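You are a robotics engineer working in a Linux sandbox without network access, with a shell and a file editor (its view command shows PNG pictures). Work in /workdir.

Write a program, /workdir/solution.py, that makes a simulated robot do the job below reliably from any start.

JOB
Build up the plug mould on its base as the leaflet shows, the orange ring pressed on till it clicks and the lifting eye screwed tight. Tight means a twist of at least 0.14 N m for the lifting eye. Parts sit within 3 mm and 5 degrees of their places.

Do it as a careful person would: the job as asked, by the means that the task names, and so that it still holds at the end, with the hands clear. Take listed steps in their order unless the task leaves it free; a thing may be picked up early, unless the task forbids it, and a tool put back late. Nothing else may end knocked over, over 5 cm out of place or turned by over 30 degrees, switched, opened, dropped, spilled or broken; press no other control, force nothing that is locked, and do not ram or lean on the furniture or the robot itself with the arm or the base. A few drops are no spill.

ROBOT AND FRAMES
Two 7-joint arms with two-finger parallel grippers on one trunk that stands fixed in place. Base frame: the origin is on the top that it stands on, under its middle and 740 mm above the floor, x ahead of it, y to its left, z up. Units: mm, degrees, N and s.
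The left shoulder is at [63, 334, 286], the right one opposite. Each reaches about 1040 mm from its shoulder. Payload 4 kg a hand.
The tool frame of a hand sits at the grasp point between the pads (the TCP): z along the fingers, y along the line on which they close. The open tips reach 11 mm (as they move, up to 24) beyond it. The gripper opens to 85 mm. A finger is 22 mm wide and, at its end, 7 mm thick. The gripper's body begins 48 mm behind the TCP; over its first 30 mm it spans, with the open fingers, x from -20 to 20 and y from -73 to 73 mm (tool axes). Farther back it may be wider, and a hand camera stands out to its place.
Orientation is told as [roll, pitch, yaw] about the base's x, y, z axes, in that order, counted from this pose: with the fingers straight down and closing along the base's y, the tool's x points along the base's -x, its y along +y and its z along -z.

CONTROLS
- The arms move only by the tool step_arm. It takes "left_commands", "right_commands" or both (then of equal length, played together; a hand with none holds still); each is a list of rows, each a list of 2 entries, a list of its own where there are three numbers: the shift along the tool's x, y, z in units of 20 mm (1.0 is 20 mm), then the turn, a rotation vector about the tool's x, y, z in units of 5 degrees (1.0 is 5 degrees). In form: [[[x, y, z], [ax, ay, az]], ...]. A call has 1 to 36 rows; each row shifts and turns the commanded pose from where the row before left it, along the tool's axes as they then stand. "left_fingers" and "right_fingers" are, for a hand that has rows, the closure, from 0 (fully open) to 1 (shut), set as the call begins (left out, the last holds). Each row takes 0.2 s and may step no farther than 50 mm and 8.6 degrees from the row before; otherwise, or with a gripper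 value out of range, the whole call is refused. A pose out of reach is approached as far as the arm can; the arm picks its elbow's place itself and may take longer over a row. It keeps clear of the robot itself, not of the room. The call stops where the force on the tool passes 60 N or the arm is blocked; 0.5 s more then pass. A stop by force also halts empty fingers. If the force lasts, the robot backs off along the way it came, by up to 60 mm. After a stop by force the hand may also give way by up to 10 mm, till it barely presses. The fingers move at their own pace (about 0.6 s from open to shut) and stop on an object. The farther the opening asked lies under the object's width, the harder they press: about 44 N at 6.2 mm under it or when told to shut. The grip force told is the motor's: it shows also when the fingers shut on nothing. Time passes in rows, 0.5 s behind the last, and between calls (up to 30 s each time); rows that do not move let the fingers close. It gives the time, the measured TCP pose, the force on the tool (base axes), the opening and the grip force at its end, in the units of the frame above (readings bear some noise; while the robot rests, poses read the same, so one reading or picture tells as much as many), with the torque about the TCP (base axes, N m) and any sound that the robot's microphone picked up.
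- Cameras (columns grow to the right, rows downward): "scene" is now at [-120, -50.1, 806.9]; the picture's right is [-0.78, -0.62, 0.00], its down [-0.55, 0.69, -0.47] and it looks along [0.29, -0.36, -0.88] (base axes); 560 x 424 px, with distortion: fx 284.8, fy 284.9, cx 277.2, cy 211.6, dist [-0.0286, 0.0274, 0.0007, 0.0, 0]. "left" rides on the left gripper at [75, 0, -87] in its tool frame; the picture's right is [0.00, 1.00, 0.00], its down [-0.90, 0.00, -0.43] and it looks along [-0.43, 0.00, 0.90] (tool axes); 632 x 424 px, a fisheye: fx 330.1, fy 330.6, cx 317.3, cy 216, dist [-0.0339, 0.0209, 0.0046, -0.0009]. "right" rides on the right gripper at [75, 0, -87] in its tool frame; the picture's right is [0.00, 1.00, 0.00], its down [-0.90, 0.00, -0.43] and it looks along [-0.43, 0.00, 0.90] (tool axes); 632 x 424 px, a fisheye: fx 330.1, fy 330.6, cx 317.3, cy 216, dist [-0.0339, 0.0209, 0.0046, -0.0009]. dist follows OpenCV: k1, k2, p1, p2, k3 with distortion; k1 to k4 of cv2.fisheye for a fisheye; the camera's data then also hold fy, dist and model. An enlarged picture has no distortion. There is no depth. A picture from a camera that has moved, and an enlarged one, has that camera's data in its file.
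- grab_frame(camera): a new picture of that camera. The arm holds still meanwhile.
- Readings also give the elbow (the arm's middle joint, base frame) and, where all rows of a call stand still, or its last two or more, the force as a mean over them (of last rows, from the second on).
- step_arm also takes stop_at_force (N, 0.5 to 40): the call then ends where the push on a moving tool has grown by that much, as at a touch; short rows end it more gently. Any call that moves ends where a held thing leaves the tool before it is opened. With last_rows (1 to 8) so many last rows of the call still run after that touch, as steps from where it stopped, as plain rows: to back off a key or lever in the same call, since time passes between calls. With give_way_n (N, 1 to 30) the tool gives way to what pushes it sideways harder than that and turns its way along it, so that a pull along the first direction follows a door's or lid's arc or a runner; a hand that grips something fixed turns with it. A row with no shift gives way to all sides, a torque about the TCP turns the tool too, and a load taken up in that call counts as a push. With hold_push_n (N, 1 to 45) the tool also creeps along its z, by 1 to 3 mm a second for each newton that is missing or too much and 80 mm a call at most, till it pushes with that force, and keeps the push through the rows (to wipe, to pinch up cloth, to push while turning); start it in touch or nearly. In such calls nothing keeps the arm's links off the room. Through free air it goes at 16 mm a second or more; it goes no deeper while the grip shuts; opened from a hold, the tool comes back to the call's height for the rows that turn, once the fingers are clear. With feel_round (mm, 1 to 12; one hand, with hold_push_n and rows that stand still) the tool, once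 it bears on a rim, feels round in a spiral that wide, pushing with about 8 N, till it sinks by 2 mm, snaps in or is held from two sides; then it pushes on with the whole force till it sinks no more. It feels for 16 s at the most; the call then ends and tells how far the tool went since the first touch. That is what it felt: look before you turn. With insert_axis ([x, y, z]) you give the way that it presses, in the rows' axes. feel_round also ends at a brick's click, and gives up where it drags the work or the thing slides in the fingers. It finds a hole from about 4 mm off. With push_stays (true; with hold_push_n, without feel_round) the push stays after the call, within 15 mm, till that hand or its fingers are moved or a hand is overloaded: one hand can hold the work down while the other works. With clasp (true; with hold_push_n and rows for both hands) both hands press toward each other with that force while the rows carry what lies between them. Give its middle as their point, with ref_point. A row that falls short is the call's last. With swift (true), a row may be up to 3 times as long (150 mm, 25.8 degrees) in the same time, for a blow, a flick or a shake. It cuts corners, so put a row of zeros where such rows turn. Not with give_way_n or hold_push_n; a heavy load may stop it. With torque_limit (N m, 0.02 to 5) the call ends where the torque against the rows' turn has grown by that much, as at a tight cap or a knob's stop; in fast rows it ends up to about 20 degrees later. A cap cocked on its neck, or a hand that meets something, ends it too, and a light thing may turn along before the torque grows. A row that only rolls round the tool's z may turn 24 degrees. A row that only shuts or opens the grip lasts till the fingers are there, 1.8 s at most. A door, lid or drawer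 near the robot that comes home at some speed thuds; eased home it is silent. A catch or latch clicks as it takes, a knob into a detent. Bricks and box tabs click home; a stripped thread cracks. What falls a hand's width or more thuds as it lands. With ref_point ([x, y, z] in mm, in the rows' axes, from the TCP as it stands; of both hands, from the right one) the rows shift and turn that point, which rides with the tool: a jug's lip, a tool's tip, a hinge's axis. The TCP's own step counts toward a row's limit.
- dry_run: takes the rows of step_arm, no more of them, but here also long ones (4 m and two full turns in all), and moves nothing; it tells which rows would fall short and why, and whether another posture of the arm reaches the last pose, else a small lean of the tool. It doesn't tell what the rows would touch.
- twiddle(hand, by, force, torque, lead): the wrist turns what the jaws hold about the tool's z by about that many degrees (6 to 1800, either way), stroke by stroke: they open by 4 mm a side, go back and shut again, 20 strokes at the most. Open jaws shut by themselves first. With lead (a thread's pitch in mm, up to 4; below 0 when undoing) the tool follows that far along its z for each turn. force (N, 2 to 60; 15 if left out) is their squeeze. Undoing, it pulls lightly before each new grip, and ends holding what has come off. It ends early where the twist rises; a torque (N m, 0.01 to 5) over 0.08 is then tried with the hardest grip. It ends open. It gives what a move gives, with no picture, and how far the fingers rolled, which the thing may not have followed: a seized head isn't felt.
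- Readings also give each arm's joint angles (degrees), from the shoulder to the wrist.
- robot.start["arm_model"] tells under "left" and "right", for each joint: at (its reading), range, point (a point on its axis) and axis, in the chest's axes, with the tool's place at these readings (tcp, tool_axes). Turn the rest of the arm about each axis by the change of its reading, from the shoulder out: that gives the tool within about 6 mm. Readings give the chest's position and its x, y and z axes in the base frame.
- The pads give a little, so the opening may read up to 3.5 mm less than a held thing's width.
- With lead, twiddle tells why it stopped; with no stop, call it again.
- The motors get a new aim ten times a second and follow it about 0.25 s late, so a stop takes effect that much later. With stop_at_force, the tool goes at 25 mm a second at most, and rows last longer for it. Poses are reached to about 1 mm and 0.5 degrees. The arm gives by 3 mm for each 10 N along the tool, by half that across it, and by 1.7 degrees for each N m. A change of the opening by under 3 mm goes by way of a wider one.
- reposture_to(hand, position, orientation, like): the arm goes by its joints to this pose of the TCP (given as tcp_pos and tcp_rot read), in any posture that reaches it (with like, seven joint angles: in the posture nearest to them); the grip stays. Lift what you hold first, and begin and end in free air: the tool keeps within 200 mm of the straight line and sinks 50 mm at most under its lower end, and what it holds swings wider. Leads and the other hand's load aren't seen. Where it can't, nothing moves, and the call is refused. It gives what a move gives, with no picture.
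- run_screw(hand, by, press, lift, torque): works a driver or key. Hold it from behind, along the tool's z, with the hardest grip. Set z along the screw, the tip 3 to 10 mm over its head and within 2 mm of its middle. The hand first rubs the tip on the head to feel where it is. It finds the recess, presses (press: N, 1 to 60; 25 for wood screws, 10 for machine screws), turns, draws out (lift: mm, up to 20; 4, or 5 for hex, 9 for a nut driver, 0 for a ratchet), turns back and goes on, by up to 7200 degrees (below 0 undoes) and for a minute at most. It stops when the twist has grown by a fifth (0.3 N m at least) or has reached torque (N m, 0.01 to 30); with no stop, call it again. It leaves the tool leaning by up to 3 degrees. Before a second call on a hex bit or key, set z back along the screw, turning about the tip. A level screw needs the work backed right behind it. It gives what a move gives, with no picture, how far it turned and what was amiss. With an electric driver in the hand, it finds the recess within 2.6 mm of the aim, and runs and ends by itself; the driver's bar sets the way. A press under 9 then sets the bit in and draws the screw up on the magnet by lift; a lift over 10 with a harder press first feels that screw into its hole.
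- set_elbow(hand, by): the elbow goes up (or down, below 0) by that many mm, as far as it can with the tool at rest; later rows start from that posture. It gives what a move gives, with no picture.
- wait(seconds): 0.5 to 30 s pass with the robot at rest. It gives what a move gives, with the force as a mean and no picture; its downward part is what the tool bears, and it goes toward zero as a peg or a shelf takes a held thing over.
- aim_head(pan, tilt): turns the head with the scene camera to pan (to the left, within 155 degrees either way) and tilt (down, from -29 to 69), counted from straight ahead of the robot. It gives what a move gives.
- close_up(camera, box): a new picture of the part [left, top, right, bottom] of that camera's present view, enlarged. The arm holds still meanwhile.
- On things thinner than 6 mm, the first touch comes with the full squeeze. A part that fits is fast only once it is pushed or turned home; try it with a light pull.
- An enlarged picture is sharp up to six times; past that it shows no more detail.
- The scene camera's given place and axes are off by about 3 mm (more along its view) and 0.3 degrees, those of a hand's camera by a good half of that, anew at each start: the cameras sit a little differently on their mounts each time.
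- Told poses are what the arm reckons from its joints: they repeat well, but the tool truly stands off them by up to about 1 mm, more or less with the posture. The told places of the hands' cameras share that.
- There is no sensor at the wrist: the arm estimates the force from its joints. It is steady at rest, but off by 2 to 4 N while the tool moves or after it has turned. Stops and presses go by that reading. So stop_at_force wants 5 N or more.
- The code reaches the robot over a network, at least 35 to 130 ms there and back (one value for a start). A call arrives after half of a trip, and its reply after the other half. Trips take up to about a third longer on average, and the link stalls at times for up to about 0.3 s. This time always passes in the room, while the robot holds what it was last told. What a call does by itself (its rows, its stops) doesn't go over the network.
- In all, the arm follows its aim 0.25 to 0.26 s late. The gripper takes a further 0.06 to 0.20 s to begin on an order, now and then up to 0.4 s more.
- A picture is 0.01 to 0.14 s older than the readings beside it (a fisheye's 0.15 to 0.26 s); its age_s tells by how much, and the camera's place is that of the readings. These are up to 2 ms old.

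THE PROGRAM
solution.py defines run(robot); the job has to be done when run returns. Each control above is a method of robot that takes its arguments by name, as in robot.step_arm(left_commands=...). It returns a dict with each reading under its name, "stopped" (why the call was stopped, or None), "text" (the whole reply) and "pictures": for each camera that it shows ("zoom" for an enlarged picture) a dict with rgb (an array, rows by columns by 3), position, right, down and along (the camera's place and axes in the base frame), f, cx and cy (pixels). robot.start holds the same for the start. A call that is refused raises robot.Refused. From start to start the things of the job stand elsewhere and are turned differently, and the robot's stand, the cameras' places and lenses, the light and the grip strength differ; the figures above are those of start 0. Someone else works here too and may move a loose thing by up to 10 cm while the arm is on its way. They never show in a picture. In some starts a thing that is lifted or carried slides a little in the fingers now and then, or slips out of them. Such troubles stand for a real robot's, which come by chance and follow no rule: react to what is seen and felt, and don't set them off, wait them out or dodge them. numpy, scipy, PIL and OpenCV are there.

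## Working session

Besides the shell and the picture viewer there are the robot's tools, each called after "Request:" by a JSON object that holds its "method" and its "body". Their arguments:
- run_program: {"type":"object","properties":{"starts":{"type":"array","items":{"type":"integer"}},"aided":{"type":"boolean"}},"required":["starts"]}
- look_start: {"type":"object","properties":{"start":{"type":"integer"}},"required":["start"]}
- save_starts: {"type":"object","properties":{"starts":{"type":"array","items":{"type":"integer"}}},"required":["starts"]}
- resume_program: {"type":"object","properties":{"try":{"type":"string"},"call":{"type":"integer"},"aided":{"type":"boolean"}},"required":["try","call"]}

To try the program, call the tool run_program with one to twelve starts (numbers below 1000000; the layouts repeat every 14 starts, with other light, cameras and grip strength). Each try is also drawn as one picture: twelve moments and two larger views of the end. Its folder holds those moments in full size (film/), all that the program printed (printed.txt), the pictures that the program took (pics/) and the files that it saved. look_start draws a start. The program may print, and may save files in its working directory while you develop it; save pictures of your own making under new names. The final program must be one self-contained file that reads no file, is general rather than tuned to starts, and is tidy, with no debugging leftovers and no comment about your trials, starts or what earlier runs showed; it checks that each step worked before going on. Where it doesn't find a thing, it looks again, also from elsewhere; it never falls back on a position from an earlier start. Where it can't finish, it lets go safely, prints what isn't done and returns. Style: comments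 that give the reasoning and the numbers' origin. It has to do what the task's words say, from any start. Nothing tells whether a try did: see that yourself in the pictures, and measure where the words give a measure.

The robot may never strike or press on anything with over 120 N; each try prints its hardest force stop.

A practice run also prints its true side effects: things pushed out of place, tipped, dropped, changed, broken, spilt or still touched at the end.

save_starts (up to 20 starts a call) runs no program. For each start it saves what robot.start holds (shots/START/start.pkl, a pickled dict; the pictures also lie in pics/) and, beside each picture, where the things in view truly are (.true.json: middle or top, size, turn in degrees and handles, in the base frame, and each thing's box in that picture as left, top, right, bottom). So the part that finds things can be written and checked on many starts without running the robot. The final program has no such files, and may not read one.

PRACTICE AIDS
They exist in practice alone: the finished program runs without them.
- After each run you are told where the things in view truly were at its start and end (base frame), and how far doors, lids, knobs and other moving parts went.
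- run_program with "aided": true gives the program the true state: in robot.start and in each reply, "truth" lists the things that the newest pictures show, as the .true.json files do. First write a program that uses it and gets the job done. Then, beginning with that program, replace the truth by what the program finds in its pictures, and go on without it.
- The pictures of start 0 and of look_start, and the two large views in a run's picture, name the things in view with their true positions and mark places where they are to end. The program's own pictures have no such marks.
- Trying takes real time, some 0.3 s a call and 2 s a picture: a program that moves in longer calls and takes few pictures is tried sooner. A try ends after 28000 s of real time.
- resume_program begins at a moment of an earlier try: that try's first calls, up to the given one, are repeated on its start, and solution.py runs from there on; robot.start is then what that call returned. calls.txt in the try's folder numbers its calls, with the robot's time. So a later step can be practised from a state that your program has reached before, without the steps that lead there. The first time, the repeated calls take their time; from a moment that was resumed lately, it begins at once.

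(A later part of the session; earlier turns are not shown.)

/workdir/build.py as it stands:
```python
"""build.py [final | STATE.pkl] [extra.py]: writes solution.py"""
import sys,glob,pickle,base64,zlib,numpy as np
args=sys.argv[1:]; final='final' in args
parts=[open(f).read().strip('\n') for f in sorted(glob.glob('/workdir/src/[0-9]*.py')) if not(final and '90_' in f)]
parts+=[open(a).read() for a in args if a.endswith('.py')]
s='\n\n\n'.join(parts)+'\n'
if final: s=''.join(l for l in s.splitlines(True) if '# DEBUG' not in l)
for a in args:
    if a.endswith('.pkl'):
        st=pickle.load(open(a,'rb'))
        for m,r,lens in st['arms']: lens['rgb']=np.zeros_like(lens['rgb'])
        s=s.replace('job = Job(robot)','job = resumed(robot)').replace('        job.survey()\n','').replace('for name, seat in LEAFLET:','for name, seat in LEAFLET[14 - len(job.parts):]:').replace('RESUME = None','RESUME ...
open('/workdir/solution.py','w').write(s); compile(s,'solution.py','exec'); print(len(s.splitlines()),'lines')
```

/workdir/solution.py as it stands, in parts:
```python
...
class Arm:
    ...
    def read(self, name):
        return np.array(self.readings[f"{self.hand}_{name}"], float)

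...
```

```bash
cd /workdir && python3 build.py final && awk 'length>115{print FILENAME": "FNR": "length}' solution.py; grep -n -i -E "debug|note\(|show\(|pickle|open\(|truth|trial|start [0-9]|run [0-9]" solution.py; python3 -m pyflakes solution.py 2>&1 | head; python3 - <<'E'
import ast,builtins,symtable
src=open('/workdir/solution.py').read()
tree=ast.parse(src)
top=symtable.symtable(src,'s','exec')
glob={s.get_name() for s in top.get_symbols() if s.is_assigned() or s.is_imported() or s.is_namespace()}
def walk(t):
    for s in t.get_symbols():
        if s.is_global() and s.is_referenced() and s.get_name() not in glob and not hasattr(builtins,s.get_name()): print('undefined',t.get_name(),s.get_name())
    for c in t.get_children(): walk(c)
walk(top)
for f in ast.walk(tree):
    if isinstance(f,ast.FunctionDef):
        st={n.id for n in ast.walk(f) if isinstance(n,ast.Name) and isinstance(n.ctx,ast.Store)}
        ld={n.id for n in ast.walk(f) if isinstance(n,ast.Name) and isinstance(n.ctx,ast.Load)}
        u=st-ld-{'_'}
        if u: print('unused',f.name,u)
names=[n.id for n in ast.walk(tree) if isinstance(n,ast.Name) and isinstance(n.ctx,ast.Load)]+[n.attr for n in ast.walk(tree) if isinstance(n,ast.Attribute)]
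for f in ast.walk(tree):
    if isinstance(f,ast.FunctionDef) and f.name not in names and not f.name.startswith('__') and f.name!='run': print('unused def',f.name)
E
cp solution.py dev/final_1435.py; cp -r src dev/src_1435; diff dev/final_1210.py solution.py
```

```text
2392 lines
python3.13: No module named pyflakes
6c6,7
< and then looked at. Units are mm, degrees and N; poses are 4 x 4 matrices.
---
> and then looked at. One that slips out is sought and set upright, after it has been
> dragged into the open if need be. Units are mm, degrees and N; poses are 4 x 4 matrices.
1283c1284
< # a host, the place is on the bench.
---
> # a host, the place is on the bench. With a width of 0, it is dragged there.
1286a1288,1323
> def ways_out(part, ground, shoulders, inland):
>     """Level shifts that bring a part into the open without meeting anything, best first. Their
>     cost is for what still stands round it there, and for a shoulder that hangs over it."""
>     kind, T = part.kind, part.T
>     points, middle = envelope(part.shape, T, -2), apply(T, kind.middle)
>     if ground.over(ground.fingers, np.append(middle[:2], points[:, 2].min())) < -5:
>         return []  # it stands in a hole or on a peg
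>     headings = about(2, np.arange(0, 360, 15))[:, :, 0]
>     rings = middle * (1, 1, 0) + np.vstack([headings * (kind.size.max() / 2 + m) for m in (8, 20, 40, 60)])
>     if not kind.period and 30 < tilt_of(T) < 150:  # pulled across its axis, it would roll away
>         near_axis = np.add.outer((0, 180), np.arange(-20, 21, 10)).ravel()
>         headings = about(2, near_axis) @ unit(T[:3, 2] * (1, 1, 0))
>     found, steps = [], np.arange(0, 81, 4)
>     for heading in headings:
>         blocked = (ground.over(ground.fingers, points + steps[:, None, None] * heading) < -2).sum(1)
>         for step, count, most in zip(steps, blocked, np.minimum.accumulate(blocked)):
>             if count > most + 1 or not inland(middle + step * heading):
>                 break
>             if step >= 12:
>                 crowd = np.minimum(-ground.over(ground.fingers, rings + step * heading), 70).mean()
>                 under = max(250 - norm((middle + step * heading - shoulders)[:, :2]).min(), 0)
>                 found.append((crowd / 3 + count / 3 + under / 12 + step / 80, step * heading))
>     return sorted(found, key=lambda f: f[0])
> 
> 
> def pressings(part):
>     """Tool poses with the shut fingertips on top of a part, and their costs. A leaning fingertip
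>     bears with its edge, which has to run across a part that can roll."""
>     corners = part.shape.corners(part.T)
>     top = corners[corners[:, 2] > corners[:, 2].max() - 1].mean(0)
>     tools = np.array([pose(top, turn((0, 0, yaw)) @ turn((0, tilt, 0)) @ DOWN)
>                       @ pose((11 * np.sign(tilt), 0, -tip(0)))
>                       for yaw in range(0, 360, 10) for tilt in range(-50, 71, 10)])
>     return tools, 4 * np.abs(tools[:, :3, 1] @ part.T[:3, 2]) * (tools[:, 2, 2] > -0.99)
> 
> 
1973a2011,2036
>     def way_to_drag(self, part):
>         """The best plan to pull a part that is hemmed in toward the open, or None."""
>         ground, to_mould = self.ground(part), inverse(self.mould.T)
>         shoulders = np.array([arm.linkage.shoulder for arm in self.arms])
>         tools, costs = pressings(part)
> 
>         def inland(spot):
>             return apply(to_mould, spot)[1] > FRONT + 25
> 
>         def cost_at(arm, tools):
>             return hand_cost(ground, tools, 0, 0) + column_cost(arm, ground, tools)
> 
>         best, ways = None, ways_out(part, ground, shoulders, inland)
>         tried = [old.place for old in self.shunned if old.part is part and not old.width]
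>         for arm in self.arms:
>             free = np.isfinite(cost_at(arm, tools))
>             for crowd, shift in ways if free.any() else ():
>                 place, least = shifted(part.T, shift), best.cost if best else np.inf
>                 if crowd < least and all(apart(old, place)[0] > 10 for old in tried):
>                     along = [cost_at(arm, pose(share * shift) @ tools[free]) for share in (0, 0.33, 0.67, 1)]
>                     cost = crowd + costs[free] + np.max(along, 0)
>                     if cost.min() < least:
>                         grasp = inverse(part.T) @ tools[free][cost.argmin()]
>                         best = Plan(cost.min(), part, arm, 0, grasp, np.eye(4), None, place)
>         return best
> 
1976,1977c2039,2041
<     def pick(self, plan):
<         """Grips a part; tells whether it was where it was thought to be."""
---
>     def approach(self, plan, gap):
>         """Brings the fingers over a part and tells the tool's pose at it; None if the part
>         is not where it was thought to be."""
1994c2058
<             return False
---
>             return None
1997c2061,2069
<         arm.move(withdrawn(take, high[2, 3] - take[2, 3] - 12), gap=plan.width + APPROACH)
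---
>         arm.move(withdrawn(take, high[2, 3] - take[2, 3] - 12), gap=gap)
>         return take
> 
>     def pick(self, plan):
>         """Grips a part; tells whether it was where it was thought to be."""
>         arm, part = plan.arm, plan.part
>         take = self.approach(plan, plan.width + APPROACH)
>         if take is None:
>             return False
2001a2074,2075
>             arm.grip(max(arm.gap, plan.width) + RELEASE)
>             self.hunt(part, part.T[:3, 3])
2008a2083,2100
>     def drag(self, part):
>         """Presses on a part that no grasp can reach and pulls it toward the open: the pads
>         grip better than the bench does. The arm gives by 3 mm under 10 N."""
>         plan = part.confirmed and self.way_to_drag(part)
>         if not plan:
>             self.find_again(part)
>             raise Trouble(f"no way was found to fetch the {part.name}")
>         self.shunned.append(plan)
>         arm, shift = plan.arm, (plan.place - part.T)[:3, 3]
>         top = self.approach(plan, 0)
>         if top is None:
>             return
>         if arm.feel(raised(top, -part.shape.corners(part.T)[:, 2].max() + 3), force=7, stride=2):
>             pressed = raised(arm.tool, -2.5)
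>             arm.feel(pressed, shifted(pressed, shift), force=25, stride=3)
>         arm.move(raised(arm.tool, 25), stride=6)
>         self.hunt(part, plan.place[:3, 3])
> 
2165,2166c2257,2259
<         # What has fallen comes first, for it may be in the way.
<         plan = min((self.plan(part, seat) for part in twins), key=lambda plan: plan.cost - 20 * plan.part.fallen)
---
>         # What has fallen comes first, even if it is hard to fetch, for it may be in the way.
>         plan = min((self.plan(part, seat) for part in twins),
>                    key=lambda plan: min(plan.cost, 25) - 30 * plan.part.fallen)
2169,2170c2262,2263
<             self.find_again(part)
<             raise Trouble(f"no way was found to fetch the {name}")
---
>             self.drag(part)
>             return None
2259c2352
<         for _ in range(12):
---
>         for _ in range(20):
2274,2275c2367,2369
<         """Leaves the hands empty and high over the bench."""
<         for _ in range(3):
---
>         """Leaves the hands empty and high over the bench. A part for which no room is found
>         is lowered where it is, till it rests on something."""
>         for anywhere in (False, False, True, True):
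2277c2371,2372
<                 if self.load and self.load.lost:
---
>                 load = self.load
>                 if load and (load.lost or anywhere):
2278a2374,2376
>                     if not load.lost:
>                         height = load.part.shape.corners(load.T)[:, 2].min()
>                         load.arm.feel(raised(load.arm.tool, -height), force=11)
```

Request:
{"method": "run_program", "body": {"starts": [53,54,55,56,57,58,59,60,61,62,63,64]}}

```text
start 53: the program ran to its end; ended at 1397 s after 727 calls; force stops 2, the hardest at 79 N; side effects: none; picture: runs/033_start53/film.png
truly, at the start (base frame, mm): ejector plate middle [381.0, -613.0, 32.0], turned 80.0 degrees; core plate middle [278.0, -614.0, 9.0], turned 91.0 degrees; cavity plate middle [28.0, -579.0, 11.0], turned 101.0 degrees; return spring middle [65.0, -242.0, 29.0], turned 90.0 degrees; spacer block middle [350.0, -281.0, 17.0], turned 56.0 degrees; core insert middle [331.0, -345.0, 11.0], turned 54.0 degrees; guide pillar middle [125.0, -242.0, 21.0], turned 90.0 degrees; return spring middle [65.0, -182.0, 29.0], turned 90.0 degrees; spacer block middle [367.0, -178.0, 17.0], turned 73.0 degrees; core insert middle [183.0, -235.0, 11.0], turned 66.0 degrees; guide pillar middle [125.0, -182.0, 21.0], turned 90.0 degrees; sprue bush middle [125.0, -122.0, 21.0], turned 90.0 degrees; locating ring middle [203.0, -52.0, 6.0], turned -130.0 degrees; lifting eye middle [65.0, -122.0, 33.0], turned 90.0 degrees; spare coil middle [297.0, 49.0, 14.0], turned 98.0 degrees; brown kit box left front ear middle [329.0, 167.0, 2.0], turned to -0.0 degrees (shut 90.0, open 0.0)
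truly, at the end (base frame, mm): ejector plate middle [222.0, -402.0, 48.0], turned 90.0 degrees; core plate middle [222.0, -402.0, 59.0], turned 90.0 degrees; cavity plate middle [225.0, -203.0, 11.0], turned 37.0 degrees; return spring middle [209.0, -364.0, 39.0], turned -45.0 degrees; spacer block middle [222.0, -336.0, 33.0], turned 90.0 degrees; core insert middle [223.0, -424.0, 69.0], turned 84.0 degrees; guide pillar middle [208.0, -336.0, 72.0], turned 44.0 degrees; return spring middle [209.0, -440.0, 39.0], turned -81.0 degrees; spacer block middle [222.0, -468.0, 33.0], turned -90.0 degrees; core insert middle [223.0, -380.0, 69.0], turned 127.0 degrees; guide pillar middle [208.0, -468.0, 72.0], turned 167.0 degrees; sprue bush middle [226.0, -204.0, 17.0], turned 109.0 degrees; locating ring middle [356.0, -386.0, 6.0], turned 104.0 degrees; lifting eye middle [64.0, -122.0, 33.0], turned 90.0 degrees; filter bowl middle [202.0, -840.0, 88.0], turned 90.0 degrees; baffle nut middle [202.0, -840.0, 87.0], turned 90.0 degrees
truly, parts that move: brown kit box left front ear turns from 90 (shut) to 0 (open) degrees: -0 at the start, -0 to -0 on the way, -0 at the end; brown kit box inner wall turns from 90 (shut) to 0 (open) degrees: 0 at the start, 0 to 0 on the way, 0 at the end; brown kit box wall top turns from 90 (shut) to 0 (open) degrees: -0 at the start, -0 to -0 on the way, -0 at the end
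Trying again: the ring has not clicked
Trying again: the left arm did not get there: stopped in row 2 (left hand): the force on the tool passed its limit at 79 N (the readings are from after the stop); the commanded pose is now the measured one
Trying again: the left arm did not get there: stopped in row 2 (left hand): the force on the tool passed its limit at 73 N (the readings are from after the stop); the commanded pose is now the measured one
Trying again: the fingers touched something beside the locating ring
Trying again: the fingers touched something beside the locating ring
Trying again: the fingers touched something beside the locating ring
Trying again: the fingers touched something beside the locating ring
Trying again: the fingers touched something beside the locating ring
Trying again: the ring has not clicked
Trying again: the ring has not clicked
Trying again: the ring has not clicked
Trying again: the ring has not clicked
Trying again: the ring has not clicked
Trying again: the ring has not clicked
Trying again: the ring has not clicked
Trying again: the ring has not clicked
Trying again: the ring has not clicked
Trying again: the ring has not clicked
Trying again: the ring has not clicked
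Trying again: the ring has not clicked
Stopped, as the locating ring could not be put on. Not put on: locating ring, lifting eye.

start 54: the program ran to its end; ended at 795 s after 394 calls; force stops 0; side effects: none; picture: runs/033_start54/film.png
truly, at the start (base frame, mm): ejector plate middle [368.0, -673.0, 32.0], turned 108.0 degrees; core plate middle [244.0, -630.0, 9.0], turned 84.0 degrees; cavity plate middle [77.0, -521.0, 11.0], turned 91.0 degrees; return spring middle [131.0, -193.0, 29.0], turned 89.0 degrees; spacer block middle [386.0, -324.0, 17.0], turned 65.0 degrees; core insert middle [293.0, -232.0, 11.0], turned 95.0 degrees; guide pillar middle [191.0, -194.0, 21.0], turned 89.0 degrees; return spring middle [132.0, -133.0, 29.0], turned 89.0 degrees; spacer block middle [359.0, -177.0, 17.0], turned 59.0 degrees; core insert middle [260.0, -168.0, 11.0], turned 95.0 degrees; guide pillar middle [192.0, -134.0, 21.0], turned 89.0 degrees; sprue bush middle [193.0, -74.0, 21.0], turned 89.0 degrees; locating ring middle [348.0, -89.0, 6.0], turned -116.0 degrees; lifting eye middle [133.0, -73.0, 33.0], turned 89.0 degrees; spare coil middle [297.0, 49.0, 14.0], turned 98.0 degrees; brown kit box left front ear middle [329.0, 167.0, 2.0], turned to -0.0 degrees (shut 90.0, open 0.0)
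truly, at the end (base frame, mm): ejector plate middle [222.0, -402.0, 48.0], turned 90.0 degrees; core plate middle [222.0, -402.0, 59.0], turned 90.0 degrees; cavity plate middle [222.0, -402.0, 79.0], turned 89.0 degrees; return spring middle [209.0, -364.0, 39.0], turned 0.0 degrees; spacer block middle [222.0, -468.0, 33.0], turned -90.0 degrees; core insert middle [222.0, -380.0, 69.0], turned -56.0 degrees; guide pillar middle [209.0, -336.0, 72.0], turned 101.0 degrees; return spring middle [209.0, -440.0, 39.0], turned -105.0 degrees; spacer block middle [222.0, -336.0, 33.0], turned 90.0 degrees; core insert middle [222.0, -424.0, 69.0], turned -26.0 degrees; guide pillar middle [207.0, -468.0, 72.0], turned -12.0 degrees; sprue bush middle [222.0, -402.0, 85.0], turned -43.0 degrees; locating ring middle [222.0, -402.0, 96.0], turned 106.0 degrees; lifting eye middle [223.0, -356.0, 105.0], turned -122.0 degrees; filter bowl middle [202.0, -840.0, 88.0], turned 90.0 degrees; baffle nut middle [202.0, -840.0, 87.0], turned 90.0 degrees
truly, parts that move: brown kit box left front ear turns from 90 (shut) to 0 (open) degrees: -0 at the start, -0 to -0 on the way, -0 at the end; brown kit box inner wall turns from 90 (shut) to 0 (open) degrees: 0 at the start, 0 to 0 on the way, 0 at the end; brown kit box wall top turns from 90 (shut) to 0 (open) degrees: -0 at the start, -0 to -0 on the way, -0 at the end
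The mould is built up, the ring has clicked and the eye is tight.

start 55: the program ran to its end; ended at 981 s after 462 calls; force stops 0; side effects: none; picture: runs/033_start55/film.png
truly, at the start (base frame, mm): ejector plate middle [319.0, -566.0, 32.0], turned 91.0 degrees; core plate middle [191.0, -547.0, 9.0], turned 78.0 degrees; cavity plate middle [51.0, -530.0, 11.0], turned 54.0 degrees; return spring middle [69.0, -206.0, 29.0], turned 83.0 degrees; spacer block middle [330.0, -150.0, 17.0], turned 66.0 degrees; core insert middle [225.0, -122.0, 11.0], turned 70.0 degrees; guide pillar middle [129.0, -213.0, 21.0], turned 83.0 degrees; return spring middle [76.0, -146.0, 29.0], turned 83.0 degrees; spacer block middle [350.0, -8.0, 17.0], turned 75.0 degrees; core insert middle [212.0, -48.0, 11.0], turned 100.0 degrees; guide pillar middle [136.0, -153.0, 21.0], turned 83.0 degrees; sprue bush middle [143.0, -94.0, 21.0], turned 83.0 degrees; locating ring middle [129.0, 22.0, 6.0], turned -109.0 degrees; lifting eye middle [83.0, -87.0, 33.0], turned 83.0 degrees; filter bowl middle [202.0, -740.0, 88.0], turned 90.0 degrees; baffle nut middle [202.0, -740.0, 87.0], turned 90.0 degrees
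truly, at the end (base frame, mm): ejector plate middle [222.0, -302.0, 48.0], turned 90.0 degrees; core plate middle [222.0, -302.0, 59.0], turned 90.0 degrees; cavity plate middle [222.0, -302.0, 79.0], turned 89.0 degrees; return spring middle [210.0, -264.0, 39.0], turned 162.0 degrees; spacer block middle [222.0, -236.0, 33.0], turned 90.0 degrees; core insert middle [222.0, -324.0, 69.0], turned -141.0 degrees; guide pillar middle [209.0, -236.0, 72.0], turned 11.0 degrees; return spring middle [209.0, -341.0, 39.0], turned 73.0 degrees; spacer block middle [222.0, -368.0, 33.0], turned -90.0 degrees; core insert middle [222.0, -280.0, 69.0], turned 159.0 degrees; guide pillar middle [207.0, -368.0, 72.0], turned 122.0 degrees; sprue bush middle [222.0, -302.0, 85.0], turned 119.0 degrees; locating ring middle [222.0, -302.0, 96.0], turned -111.0 degrees; lifting eye middle [223.0, -256.0, 105.0], turned -107.0 degrees; filter bowl middle [202.0, -740.0, 88.0], turned 90.0 degrees; baffle nut middle [202.0, -740.0, 87.0], turned 90.0 degrees
truly, parts that move: brown kit box inner wall turns from 90 (shut) to 0 (open) degrees: 0 at the start, 0 to 0 on the way, 0 at the end; brown kit box wall top turns from 90 (shut) to 0 (open) degrees: -0 at the start, -0 to -0 on the way, -0 at the end
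The mould is built up, the ring has clicked and the eye is tight.

start 56: the program ran to its end; ended at 918 s after 454 calls; force stops 0; side effects: none; picture: runs/033_start56/film.png
truly, at the start (base frame, mm): ejector plate middle [338.0, -542.0, 32.0], turned 55.0 degrees; core plate middle [211.0, -620.0, 9.0], turned 102.0 degrees; cavity plate middle [67.0, -572.0, 11.0], turned 111.0 degrees; return spring middle [100.0, -242.0, 29.0], turned 99.0 degrees; spacer block middle [371.0, -227.0, 17.0], turned 97.0 degrees; core insert middle [224.0, -222.0, 11.0], turned 118.0 degrees; guide pillar middle [159.0, -233.0, 21.0], turned 99.0 degrees; return spring middle [91.0, -183.0, 29.0], turned 99.0 degrees; spacer block middle [334.0, -173.0, 17.0], turned 113.0 degrees; core insert middle [371.0, -280.0, 11.0], turned 109.0 degrees; guide pillar middle [150.0, -174.0, 21.0], turned 99.0 degrees; sprue bush middle [141.0, -114.0, 21.0], turned 99.0 degrees; locating ring middle [260.0, -115.0, 6.0], turned -97.0 degrees; lifting eye middle [81.0, -124.0, 33.0], turned 99.0 degrees; spare coil middle [297.0, 49.0, 14.0], turned 98.0 degrees; filter bowl middle [202.0, -840.0, 88.0], turned 90.0 degrees
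truly, at the end (base frame, mm): ejector plate middle [222.0, -402.0, 48.0], turned 90.0 degrees; core plate middle [222.0, -402.0, 59.0], turned 90.0 degrees; cavity plate middle [222.0, -403.0, 79.0], turned 89.0 degrees; return spring middle [209.0, -364.0, 39.0], turned -24.0 degrees; spacer block middle [222.0, -468.0, 33.0], turned -90.0 degrees; core insert middle [222.0, -380.0, 69.0], turned 157.0 degrees; guide pillar middle [209.0, -336.0, 72.0], turned 78.0 degrees; return spring middle [208.0, -441.0, 39.0], turned 134.0 degrees; spacer block middle [222.0, -336.0, 33.0], turned 90.0 degrees; core insert middle [222.0, -424.0, 69.0], turned 79.0 degrees; guide pillar middle [207.0, -468.0, 72.0], turned -170.0 degrees; sprue bush middle [222.0, -402.0, 85.0], turned 163.0 degrees; locating ring middle [222.0, -403.0, 96.0], turned 127.0 degrees; lifting eye middle [223.0, -357.0, 105.0], turned -122.0 degrees; pin holder middle [120.0, -178.0, 14.0], turned 99.0 degrees; filter bowl middle [202.0, -840.0, 88.0], turned 90.0 degrees
truly, parts that move: brown kit box inner wall turns from 90 (shut) to 0 (open) degrees: 0 at the start, 0 to 0 on the way, 0 at the end; brown kit box wall top turns from 90 (shut) to 0 (open) degrees: -0 at the start, -0 to -0 on the way, -0 at the end
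Trying again: the part has slipped out of the fingers
The mould is built up, the ring has clicked and the eye is tight.

start 57: the program ran to its end; ended at 1575 s after 466 calls; force stops 0; side effects: none; picture: runs/033_start57/film.png
truly, at the start (base frame, mm): ejector plate middle [365.0, -508.0, 32.0], turned 55.0 degrees; core plate middle [259.0, -673.0, 9.0], turned 75.0 degrees; cavity plate middle [95.0, -598.0, 11.0], turned 63.0 degrees; return spring middle [111.0, -237.0, 29.0], turned 86.0 degrees; spacer block middle [391.0, -213.0, 17.0], turned 110.0 degrees; core insert middle [397.0, -350.0, 11.0], turned 81.0 degrees; guide pillar middle [171.0, -241.0, 21.0], turned 86.0 degrees; return spring middle [116.0, -177.0, 29.0], turned 86.0 degrees; spacer block middle [342.0, -97.0, 17.0], turned 106.0 degrees; core insert middle [310.0, -157.0, 11.0], turned 56.0 degrees; guide pillar middle [175.0, -181.0, 21.0], turned 86.0 degrees; sprue bush middle [180.0, -121.0, 21.0], turned 86.0 degrees; locating ring middle [249.0, -109.0, 6.0], turned -95.0 degrees; lifting eye middle [120.0, -117.0, 33.0], turned 86.0 degrees; spare coil middle [297.0, 49.0, 14.0], turned 98.0 degrees; brown kit box left front ear middle [329.0, 167.0, 2.0], turned to -0.0 degrees (shut 90.0, open 0.0)
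truly, at the end (base frame, mm): ejector plate middle [222.0, -402.0, 48.0], turned 90.0 degrees; core plate middle [222.0, -402.0, 59.0], turned 90.0 degrees; cavity plate middle [95.0, -598.0, 11.0], turned 63.0 degrees; return spring middle [209.0, -364.0, 39.0], turned -18.0 degrees; spacer block middle [222.0, -336.0, 33.0], turned 90.0 degrees; core insert middle [222.0, -423.0, 69.0], turned 110.0 degrees; guide pillar middle [208.0, -335.0, 72.0], turned 75.0 degrees; return spring middle [209.0, -440.0, 39.0], turned 109.0 degrees; spacer block middle [222.0, -468.0, 33.0], turned -90.0 degrees; core insert middle [222.0, -379.0, 69.0], turned -115.0 degrees; guide pillar middle [208.0, -468.0, 72.0], turned 165.0 degrees; sprue bush middle [180.0, -121.0, 21.0], turned 86.0 degrees; locating ring middle [249.0, -109.0, 6.0], turned -95.0 degrees; lifting eye middle [120.0, -117.0, 33.0], turned 86.0 degrees; filter bowl middle [202.0, -840.0, 88.0], turned 90.0 degrees; baffle nut middle [202.0, -840.0, 87.0], turned 90.0 degrees
truly, parts that move: brown kit box left front ear turns from 90 (shut) to 0 (open) degrees: -0 at the start, -0 to -0 on the way, -0 at the end; brown kit box inner wall turns from 90 (shut) to 0 (open) degrees: 0 at the start, 0 to 0 on the way, 0 at the end; brown kit box wall top turns from 90 (shut) to 0 (open) degrees: -0 at the start, -0 to -0 on the way, -0 at the end
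Trying again: the part has slipped out of the fingers
Stopped, as the cavity plate could not be put on. Not put on: cavity plate, sprue bush, locating ring, lifting eye.

start 58: the program ran to its end; ended at 868 s after 410 calls; force stops 0; side effects: none; picture: runs/033_start58/film.png
truly, at the start (base frame, mm): ejector plate middle [370.0, -539.0, 32.0], turned 83.0 degrees; core plate middle [184.0, -656.0, 9.0], turned 108.0 degrees; cavity plate middle [41.0, -503.0, 11.0], turned 69.0 degrees; return spring middle [71.0, -196.0, 29.0], turned 63.0 degrees; spacer block middle [319.0, -333.0, 17.0], turned 75.0 degrees; core insert middle [302.0, -268.0, 11.0], turned 80.0 degrees; guide pillar middle [125.0, -223.0, 21.0], turned 63.0 degrees; return spring middle [98.0, -142.0, 29.0], turned 63.0 degrees; spacer block middle [361.0, -157.0, 17.0], turned 79.0 degrees; core insert middle [373.0, -244.0, 11.0], turned 107.0 degrees; guide pillar middle [152.0, -169.0, 21.0], turned 63.0 degrees; sprue bush middle [179.0, -116.0, 21.0], turned 63.0 degrees; locating ring middle [320.0, -68.0, 6.0], turned -112.0 degrees; lifting eye middle [125.0, -89.0, 33.0], turned 63.0 degrees; spare coil middle [297.0, 49.0, 14.0], turned 98.0 degrees
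truly, at the end (base frame, mm): ejector plate middle [222.0, -402.0, 48.0], turned 90.0 degrees; core plate middle [222.0, -402.0, 59.0], turned 90.0 degrees; cavity plate middle [222.0, -402.0, 79.0], turned 89.0 degrees; return spring middle [208.0, -440.0, 39.0], turned 69.0 degrees; spacer block middle [222.0, -336.0, 33.0], turned 90.0 degrees; core insert middle [222.0, -424.0, 69.0], turned -39.0 degrees; guide pillar middle [209.0, -336.0, 72.0], turned -12.0 degrees; return spring middle [209.0, -364.0, 39.0], turned 0.0 degrees; spacer block middle [222.0, -468.0, 33.0], turned -90.0 degrees; core insert middle [221.0, -380.0, 69.0], turned 47.0 degrees; guide pillar middle [207.0, -468.0, 72.0], turned 145.0 degrees; sprue bush middle [222.0, -403.0, 85.0], turned -61.0 degrees; locating ring middle [222.0, -402.0, 96.0], turned 111.0 degrees; lifting eye middle [223.0, -356.0, 105.0], turned -121.0 degrees; pin holder middle [125.0, -156.0, 14.0], turned 63.0 degrees; filter bowl middle [202.0, -840.0, 88.0], turned 90.0 degrees
truly, parts that move: brown kit box inner wall turns from 90 (shut) to 0 (open) degrees: 0 at the start, 0 to 0 on the way, 0 at the end; brown kit box wall top turns from 90 (shut) to 0 (open) degrees: -0 at the start, -0 to -0 on the way, -0 at the end
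The mould is built up, the ring has clicked and the eye is tight.

start 59: the program ran to its end; ended at 872 s after 431 calls; force stops 0; side effects: none; picture: runs/033_start59/film.png
truly, at the start (base frame, mm): ejector plate middle [421.0, -574.0, 32.0], turned 101.0 degrees; core plate middle [320.0, -594.0, 9.0], turned 97.0 degrees; cavity plate middle [136.0, -568.0, 11.0], turned 124.0 degrees; return spring middle [179.0, -219.0, 29.0], turned 115.0 degrees; spacer block middle [369.0, -255.0, 17.0], turned 100.0 degrees; core insert middle [300.0, -172.0, 11.0], turned 90.0 degrees; guide pillar middle [233.0, -194.0, 21.0], turned 115.0 degrees; return spring middle [154.0, -165.0, 29.0], turned 115.0 degrees; spacer block middle [373.0, -196.0, 17.0], turned 76.0 degrees; core insert middle [323.0, -106.0, 11.0], turned 86.0 degrees; guide pillar middle [208.0, -140.0, 21.0], turned 115.0 degrees; sprue bush middle [183.0, -85.0, 21.0], turned 115.0 degrees; locating ring middle [429.0, -115.0, 6.0], turned -66.0 degrees; lifting eye middle [129.0, -110.0, 33.0], turned 115.0 degrees; spare coil middle [347.0, 99.0, 14.0], turned 98.0 degrees; filter bowl middle [252.0, -790.0, 88.0], turned 90.0 degrees
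truly, at the end (base frame, mm): ejector plate middle [272.0, -352.0, 48.0], turned 90.0 degrees; core plate middle [272.0, -352.0, 59.0], turned 90.0 degrees; cavity plate middle [272.0, -353.0, 79.0], turned 89.0 degrees; spacer block middle [272.0, -286.0, 33.0], turned 90.0 degrees; guide pillar middle [259.0, -286.0, 72.0], turned 77.0 degrees; spacer block middle [272.0, -418.0, 33.0], turned 90.0 degrees; guide pillar middle [257.0, -418.0, 72.0], turned 11.0 degrees; sprue bush middle [272.0, -353.0, 85.0], turned -17.0 degrees; locating ring middle [272.0, -353.0, 96.0], turned -81.0 degrees; lifting eye middle [273.0, -307.0, 105.0], turned 164.0 degrees; filter bowl middle [252.0, -790.0, 88.0], turned 90.0 degrees; baffle nut middle [252.0, -790.0, 87.0], turned 90.0 degrees; pin holder middle [181.0, -152.0, 14.0], turned 115.0 degrees; clogged element middle [322.0, -950.0, 21.0], turned -90.0 degrees; spares tray middle [322.0, -950.0, 6.0], turned 90.0 degrees; scrap tray middle [177.0, -950.0, 15.0], turned 90.0 degrees
truly, parts that move: brown kit box inner wall turns from 90 (shut) to 0 (open) degrees: 0 at the start, 0 to 0 on the way, 0 at the end; brown kit box wall top turns from 90 (shut) to 0 (open) degrees: -0 at the start, -0 to -0 on the way, -0 at the end
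The mould is built up, the ring has clicked and the eye is tight.

start 60: the program ran to its end; ended at 948 s after 458 calls; force stops 0; side effects: none; picture: runs/033_start60/film.png
truly, at the start (base frame, mm): ejector plate middle [345.0, -599.0, 32.0], turned 95.0 degrees; core plate middle [235.0, -644.0, 9.0], turned 92.0 degrees; cavity plate middle [51.0, -572.0, 11.0], turned 79.0 degrees; return spring middle [117.0, -233.0, 29.0], turned 97.0 degrees; spacer block middle [390.0, -293.0, 17.0], turned 61.0 degrees; core insert middle [323.0, -305.0, 11.0], turned 79.0 degrees; guide pillar middle [177.0, -226.0, 21.0], turned 97.0 degrees; return spring middle [110.0, -173.0, 29.0], turned 97.0 degrees; spacer block middle [324.0, -183.0, 17.0], turned 90.0 degrees; core insert middle [239.0, -195.0, 11.0], turned 81.0 degrees; guide pillar middle [170.0, -166.0, 21.0], turned 97.0 degrees; sprue bush middle [163.0, -107.0, 21.0], turned 97.0 degrees; locating ring middle [328.0, -119.0, 6.0], turned -69.0 degrees; lifting eye middle [104.0, -114.0, 33.0], turned 97.0 degrees; spare coil middle [297.0, 49.0, 14.0], turned 98.0 degrees; brown kit box left front ear middle [329.0, 167.0, 2.0], turned to -0.0 degrees (shut 90.0, open 0.0)
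truly, at the end (base frame, mm): ejector plate middle [222.0, -402.0, 48.0], turned 90.0 degrees; core plate middle [222.0, -402.0, 59.0], turned 90.0 degrees; cavity plate middle [222.0, -402.0, 79.0], turned 89.0 degrees; return spring middle [209.0, -363.0, 39.0], turned -20.0 degrees; spacer block middle [222.0, -336.0, 33.0], turned 90.0 degrees; core insert middle [222.0, -424.0, 69.0], turned 52.0 degrees; guide pillar middle [209.0, -336.0, 72.0], turned 101.0 degrees; return spring middle [209.0, -439.0, 39.0], turned 135.0 degrees; spacer block middle [222.0, -468.0, 33.0], turned -90.0 degrees; core insert middle [222.0, -380.0, 69.0], turned 12.0 degrees; guide pillar middle [207.0, -468.0, 72.0], turned -35.0 degrees; sprue bush middle [222.0, -402.0, 85.0], turned 48.0 degrees; locating ring middle [222.0, -402.0, 96.0], turned 155.0 degrees; lifting eye middle [223.0, -356.0, 105.0], turned -106.0 degrees; pin holder middle [140.0, -169.0, 14.0], turned 96.0 degrees; brown kit box inner wall middle [376.0, 270.0, 2.0], turned to 0.0 degrees (shut 90.0, open 0.0)
truly, parts that move: brown kit box left front ear turns from 90 (shut) to 0 (open) degrees: -0 at the start, -0 to -0 on the way, -0 at the end; brown kit box inner wall turns from 90 (shut) to 0 (open) degrees: 0 at the start, 0 to 0 on the way, 0 at the end; brown kit box wall top turns from 90 (shut) to 0 (open) degrees: -0 at the start, -0 to -0 on the way, -0 at the end
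Trying again: the part has slipped out of the fingers
Trying again: the part has slipped out of the fingers
The mould is built up, the ring has clicked and the eye is tight.

start 61: the program ran to its end; ended at 822 s after 396 calls; force stops 0; side effects: none; picture: runs/033_start61/film.png
truly, at the start (base frame, mm): ejector plate middle [377.0, -485.0, 32.0], turned 100.0 degrees; core plate middle [306.0, -634.0, 9.0], turned 90.0 degrees; cavity plate middle [175.0, -468.0, 11.0], turned 128.0 degrees; return spring middle [91.0, -212.0, 29.0], turned 99.0 degrees; spacer block middle [333.0, -233.0, 17.0], turned 76.0 degrees; core insert middle [253.0, -133.0, 11.0], turned 74.0 degrees; guide pillar middle [150.0, -202.0, 21.0], turned 99.0 degrees; return spring middle [82.0, -153.0, 29.0], turned 99.0 degrees; spacer block middle [396.0, -62.0, 17.0], turned 83.0 degrees; core insert middle [366.0, -150.0, 11.0], turned 61.0 degrees; guide pillar middle [141.0, -143.0, 21.0], turned 99.0 degrees; sprue bush middle [131.0, -84.0, 21.0], turned 99.0 degrees; locating ring middle [440.0, -130.0, 6.0], turned -57.0 degrees; lifting eye middle [72.0, -93.0, 33.0], turned 99.0 degrees; filter bowl middle [252.0, -790.0, 88.0], turned 90.0 degrees; baffle nut middle [252.0, -790.0, 87.0], turned 90.0 degrees
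truly, at the end (base frame, mm): ejector plate middle [272.0, -352.0, 48.0], turned 90.0 degrees; core plate middle [272.0, -352.0, 59.0], turned 90.0 degrees; cavity plate middle [272.0, -353.0, 79.0], turned 89.0 degrees; return spring middle [260.0, -315.0, 39.0], turned -179.0 degrees; spacer block middle [272.0, -418.0, 33.0], turned 90.0 degrees; core insert middle [272.0, -374.0, 69.0], turned -15.0 degrees; guide pillar middle [259.0, -286.0, 72.0], turned -12.0 degrees; return spring middle [259.0, -390.0, 39.0], turned 159.0 degrees; spacer block middle [272.0, -286.0, 33.0], turned 90.0 degrees; core insert middle [272.0, -330.0, 69.0], turned 46.0 degrees; guide pillar middle [257.0, -418.0, 72.0], turned -147.0 degrees; sprue bush middle [272.0, -353.0, 85.0], turned -151.0 degrees; locating ring middle [272.0, -353.0, 96.0], turned -74.0 degrees; lifting eye middle [273.0, -307.0, 105.0], turned 164.0 degrees; filter bowl middle [252.0, -790.0, 88.0], turned 90.0 degrees; baffle nut middle [252.0, -790.0, 87.0], turned 90.0 degrees
truly, parts that move: brown kit box inner wall turns from 90 (shut) to 0 (open) degrees: 0 at the start, 0 to 0 on the way, 0 at the end; brown kit box wall top turns from 90 (shut) to 0 (open) degrees: -0 at the start, -0 to -0 on the way, -0 at the end
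The mould is built up, the ring has clicked and the eye is tight.

start 62: the program ran to its end; ended at 790 s after 389 calls; force stops 0; side effects: none; picture: runs/033_start62/film.png
truly, at the start (base frame, mm): ejector plate middle [742.0, -332.0, 32.0], turned 132.0 degrees; core plate middle [695.0, -543.0, 9.0], turned 108.0 degrees; cavity plate middle [570.0, -631.0, 11.0], turned 153.0 degrees; return spring middle [316.0, -439.0, 29.0], turned 124.0 degrees; spacer block middle [489.0, -213.0, 17.0], turned 111.0 degrees; core insert middle [356.0, -260.0, 11.0], turned 131.0 degrees; guide pillar middle [365.0, -405.0, 21.0], turned 124.0 degrees; return spring middle [282.0, -389.0, 29.0], turned 124.0 degrees; spacer block middle [439.0, -104.0, 17.0], turned 134.0 degrees; core insert middle [354.0, -184.0, 11.0], turned 144.0 degrees; guide pillar middle [331.0, -355.0, 21.0], turned 124.0 degrees; sprue bush middle [298.0, -306.0, 21.0], turned 124.0 degrees; locating ring middle [287.0, -69.0, 6.0], turned -31.0 degrees; lifting eye middle [248.0, -340.0, 33.0], turned 124.0 degrees; leaflet middle [225.0, -590.0, 133.0], turned 137.0 degrees; pin holder middle [307.0, -372.0, 14.0], turned 124.0 degrees
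truly, at the end (base frame, mm): ejector plate middle [512.0, -339.0, 48.0], turned 135.0 degrees; core plate middle [512.0, -339.0, 59.0], turned 135.0 degrees; cavity plate middle [512.0, -340.0, 79.0], turned 134.0 degrees; return spring middle [530.0, -375.0, 39.0], turned 68.0 degrees; spacer block middle [466.0, -292.0, 33.0], turned 135.0 degrees; core insert middle [497.0, -323.0, 69.0], turned 171.0 degrees; guide pillar middle [548.0, -397.0, 72.0], turned -35.0 degrees; return spring middle [476.0, -322.0, 39.0], turned -170.0 degrees; spacer block middle [559.0, -386.0, 33.0], turned 135.0 degrees; core insert middle [528.0, -355.0, 69.0], turned -51.0 degrees; guide pillar middle [456.0, -302.0, 72.0], turned -170.0 degrees; sprue bush middle [513.0, -340.0, 85.0], turned 178.0 degrees; locating ring middle [512.0, -340.0, 96.0], turned 104.0 degrees; lifting eye middle [481.0, -306.0, 105.0], turned -121.0 degrees; pin holder middle [307.0, -372.0, 14.0], turned 124.0 degrees; leaflet middle [225.0, -590.0, 133.0], turned 137.0 degrees
The mould is built up, the ring has clicked and the eye is tight.

start 63: the program ran to its end; ended at 883 s after 416 calls; force stops 0; side effects: none; picture: runs/033_start63/film.png
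truly, at the start (base frame, mm): ejector plate middle [384.0, -618.0, 32.0], turned 104.0 degrees; core plate middle [242.0, -641.0, 9.0], turned 122.0 degrees; cavity plate middle [70.0, -586.0, 11.0], turned 77.0 degrees; return spring middle [24.0, -245.0, 29.0], turned 89.0 degrees; spacer block middle [386.0, -342.0, 17.0], turned 111.0 degrees; core insert middle [183.0, -260.0, 11.0], turned 69.0 degrees; guide pillar middle [84.0, -246.0, 21.0], turned 89.0 degrees; return spring middle [25.0, -185.0, 29.0], turned 89.0 degrees; spacer block middle [365.0, -199.0, 17.0], turned 55.0 degrees; core insert middle [171.0, -211.0, 11.0], turned 112.0 degrees; guide pillar middle [85.0, -186.0, 21.0], turned 89.0 degrees; sprue bush middle [86.0, -126.0, 21.0], turned 89.0 degrees; locating ring middle [297.0, -109.0, 6.0], turned -80.0 degrees; lifting eye middle [26.0, -125.0, 33.0], turned 89.0 degrees; spare coil middle [297.0, 49.0, 14.0], turned 98.0 degrees; brown kit box left front ear middle [329.0, 167.0, 2.0], turned to -0.0 degrees (shut 90.0, open 0.0)
truly, at the end (base frame, mm): ejector plate middle [222.0, -402.0, 48.0], turned 90.0 degrees; core plate middle [222.0, -402.0, 59.0], turned 90.0 degrees; cavity plate middle [222.0, -402.0, 79.0], turned 89.0 degrees; return spring middle [208.0, -364.0, 39.0], turned -7.0 degrees; spacer block middle [222.0, -468.0, 33.0], turned 90.0 degrees; core insert middle [222.0, -380.0, 69.0], turned 99.0 degrees; guide pillar middle [209.0, -336.0, 72.0], turned 78.0 degrees; return spring middle [209.0, -441.0, 39.0], turned 110.0 degrees; spacer block middle [222.0, -336.0, 33.0], turned 90.0 degrees; core insert middle [222.0, -424.0, 69.0], turned -173.0 degrees; guide pillar middle [207.0, -468.0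, 72.0], turned 123.0 degrees; sprue bush middle [222.0, -402.0, 85.0], turned 163.0 degrees; locating ring middle [222.0, -402.0, 96.0], turned 143.0 degrees; lifting eye middle [223.0, -356.0, 105.0], turned -121.0 degrees; filter bowl middle [202.0, -840.0, 88.0], turned 90.0 degrees; baffle nut middle [202.0, -840.0, 87.0], turned 90.0 degrees
truly, parts that move: brown kit box left front ear turns from 90 (shut) to 0 (open) degrees: -0 at the start, -0 to -0 on the way, -0 at the end; brown kit box inner wall turns from 90 (shut) to 0 (open) degrees: 0 at the start, 0 to 0 on the way, 0 at the end; brown kit box wall top turns from 90 (shut) to 0 (open) degrees: -0 at the start, -0 to -0 on the way, -0 at the end
Trying again: the ejector plate has slipped out of the fingers
Trying again: reposture_to was refused: it found no way there; nothing moved
The mould is built up, the ring has clicked and the eye is tight.

start 64: the program ran to its end; ended at 1004 s after 486 calls; force stops 0; side effects: none; picture: runs/033_start64/film.png
truly, at the start (base frame, mm): ejector plate middle [357.0, -478.0, 32.0], turned 95.0 degrees; core plate middle [249.0, -573.0, 9.0], turned 110.0 degrees; cavity plate middle [117.0, -478.0, 11.0], turned 75.0 degrees; return spring middle [77.0, -223.0, 29.0], turned 80.0 degrees; spacer block middle [355.0, -235.0, 17.0], turned 107.0 degrees; core insert middle [285.0, -132.0, 11.0], turned 88.0 degrees; guide pillar middle [136.0, -233.0, 21.0], turned 80.0 degrees; return spring middle [87.0, -164.0, 29.0], turned 80.0 degrees; spacer block middle [353.0, -33.0, 17.0], turned 109.0 degrees; core insert middle [289.0, -80.0, 11.0], turned 54.0 degrees; guide pillar middle [146.0, -174.0, 21.0], turned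 80.0 degrees; sprue bush middle [157.0, -115.0, 21.0], turned 80.0 degrees; locating ring middle [162.0, -24.0, 6.0], turned -86.0 degrees; lifting eye middle [98.0, -105.0, 33.0], turned 80.0 degrees; spare coil middle [297.0, 149.0, 14.0], turned 98.0 degrees; filter bowl middle [202.0, -740.0, 88.0], turned 90.0 degrees
truly, at the end (base frame, mm): ejector plate middle [222.0, -302.0, 48.0], turned 90.0 degrees; core plate middle [222.0, -302.0, 59.0], turned 90.0 degrees; cavity plate middle [222.0, -303.0, 79.0], turned 89.0 degrees; return spring middle [209.0, -265.0, 39.0], turned 154.0 degrees; spacer block middle [222.0, -368.0, 33.0], turned 90.0 degrees; core insert middle [222.0, -324.0, 69.0], turned -123.0 degrees; guide pillar middle [209.0, -236.0, 72.0], turned 10.0 degrees; return spring middle [208.0, -340.0, 39.0], turned 74.0 degrees; spacer block middle [222.0, -236.0, 33.0], turned 90.0 degrees; core insert middle [222.0, -280.0, 69.0], turned -141.0 degrees; guide pillar middle [207.0, -368.0, 72.0], turned 123.0 degrees; sprue bush middle [222.0, -302.0, 85.0], turned 119.0 degrees; locating ring middle [222.0, -303.0, 96.0], turned -43.0 degrees; lifting eye middle [223.0, -257.0, 105.0], turned -106.0 degrees; pin holder middle [117.0, -169.0, 14.0], turned 80.0 degrees; filter bowl middle [202.0, -740.0, 88.0], turned 90.0 degrees
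truly, parts that move: brown kit box inner wall turns from 90 (shut) to 0 (open) degrees: 0 at the start, 0 to 0 on the way, 0 at the end; brown kit box wall top turns from 90 (shut) to 0 (open) degrees: -0 at the start, -0 to -0 on the way, -0 at the end
Trying again: the fingers did not close on the spacer block
Trying again: the left arm did not get there: stopped in row 4 (left hand): the arm was blocked; the commanded pose is now the measured one
Trying again: the left arm did not get there: out of reach
Trying again: the left arm did not get there: stopped in row 5 (left hand): the arm was blocked; the commanded pose is now the measured one
The mould is built up, the ring has clicked and the eye is tight.
```

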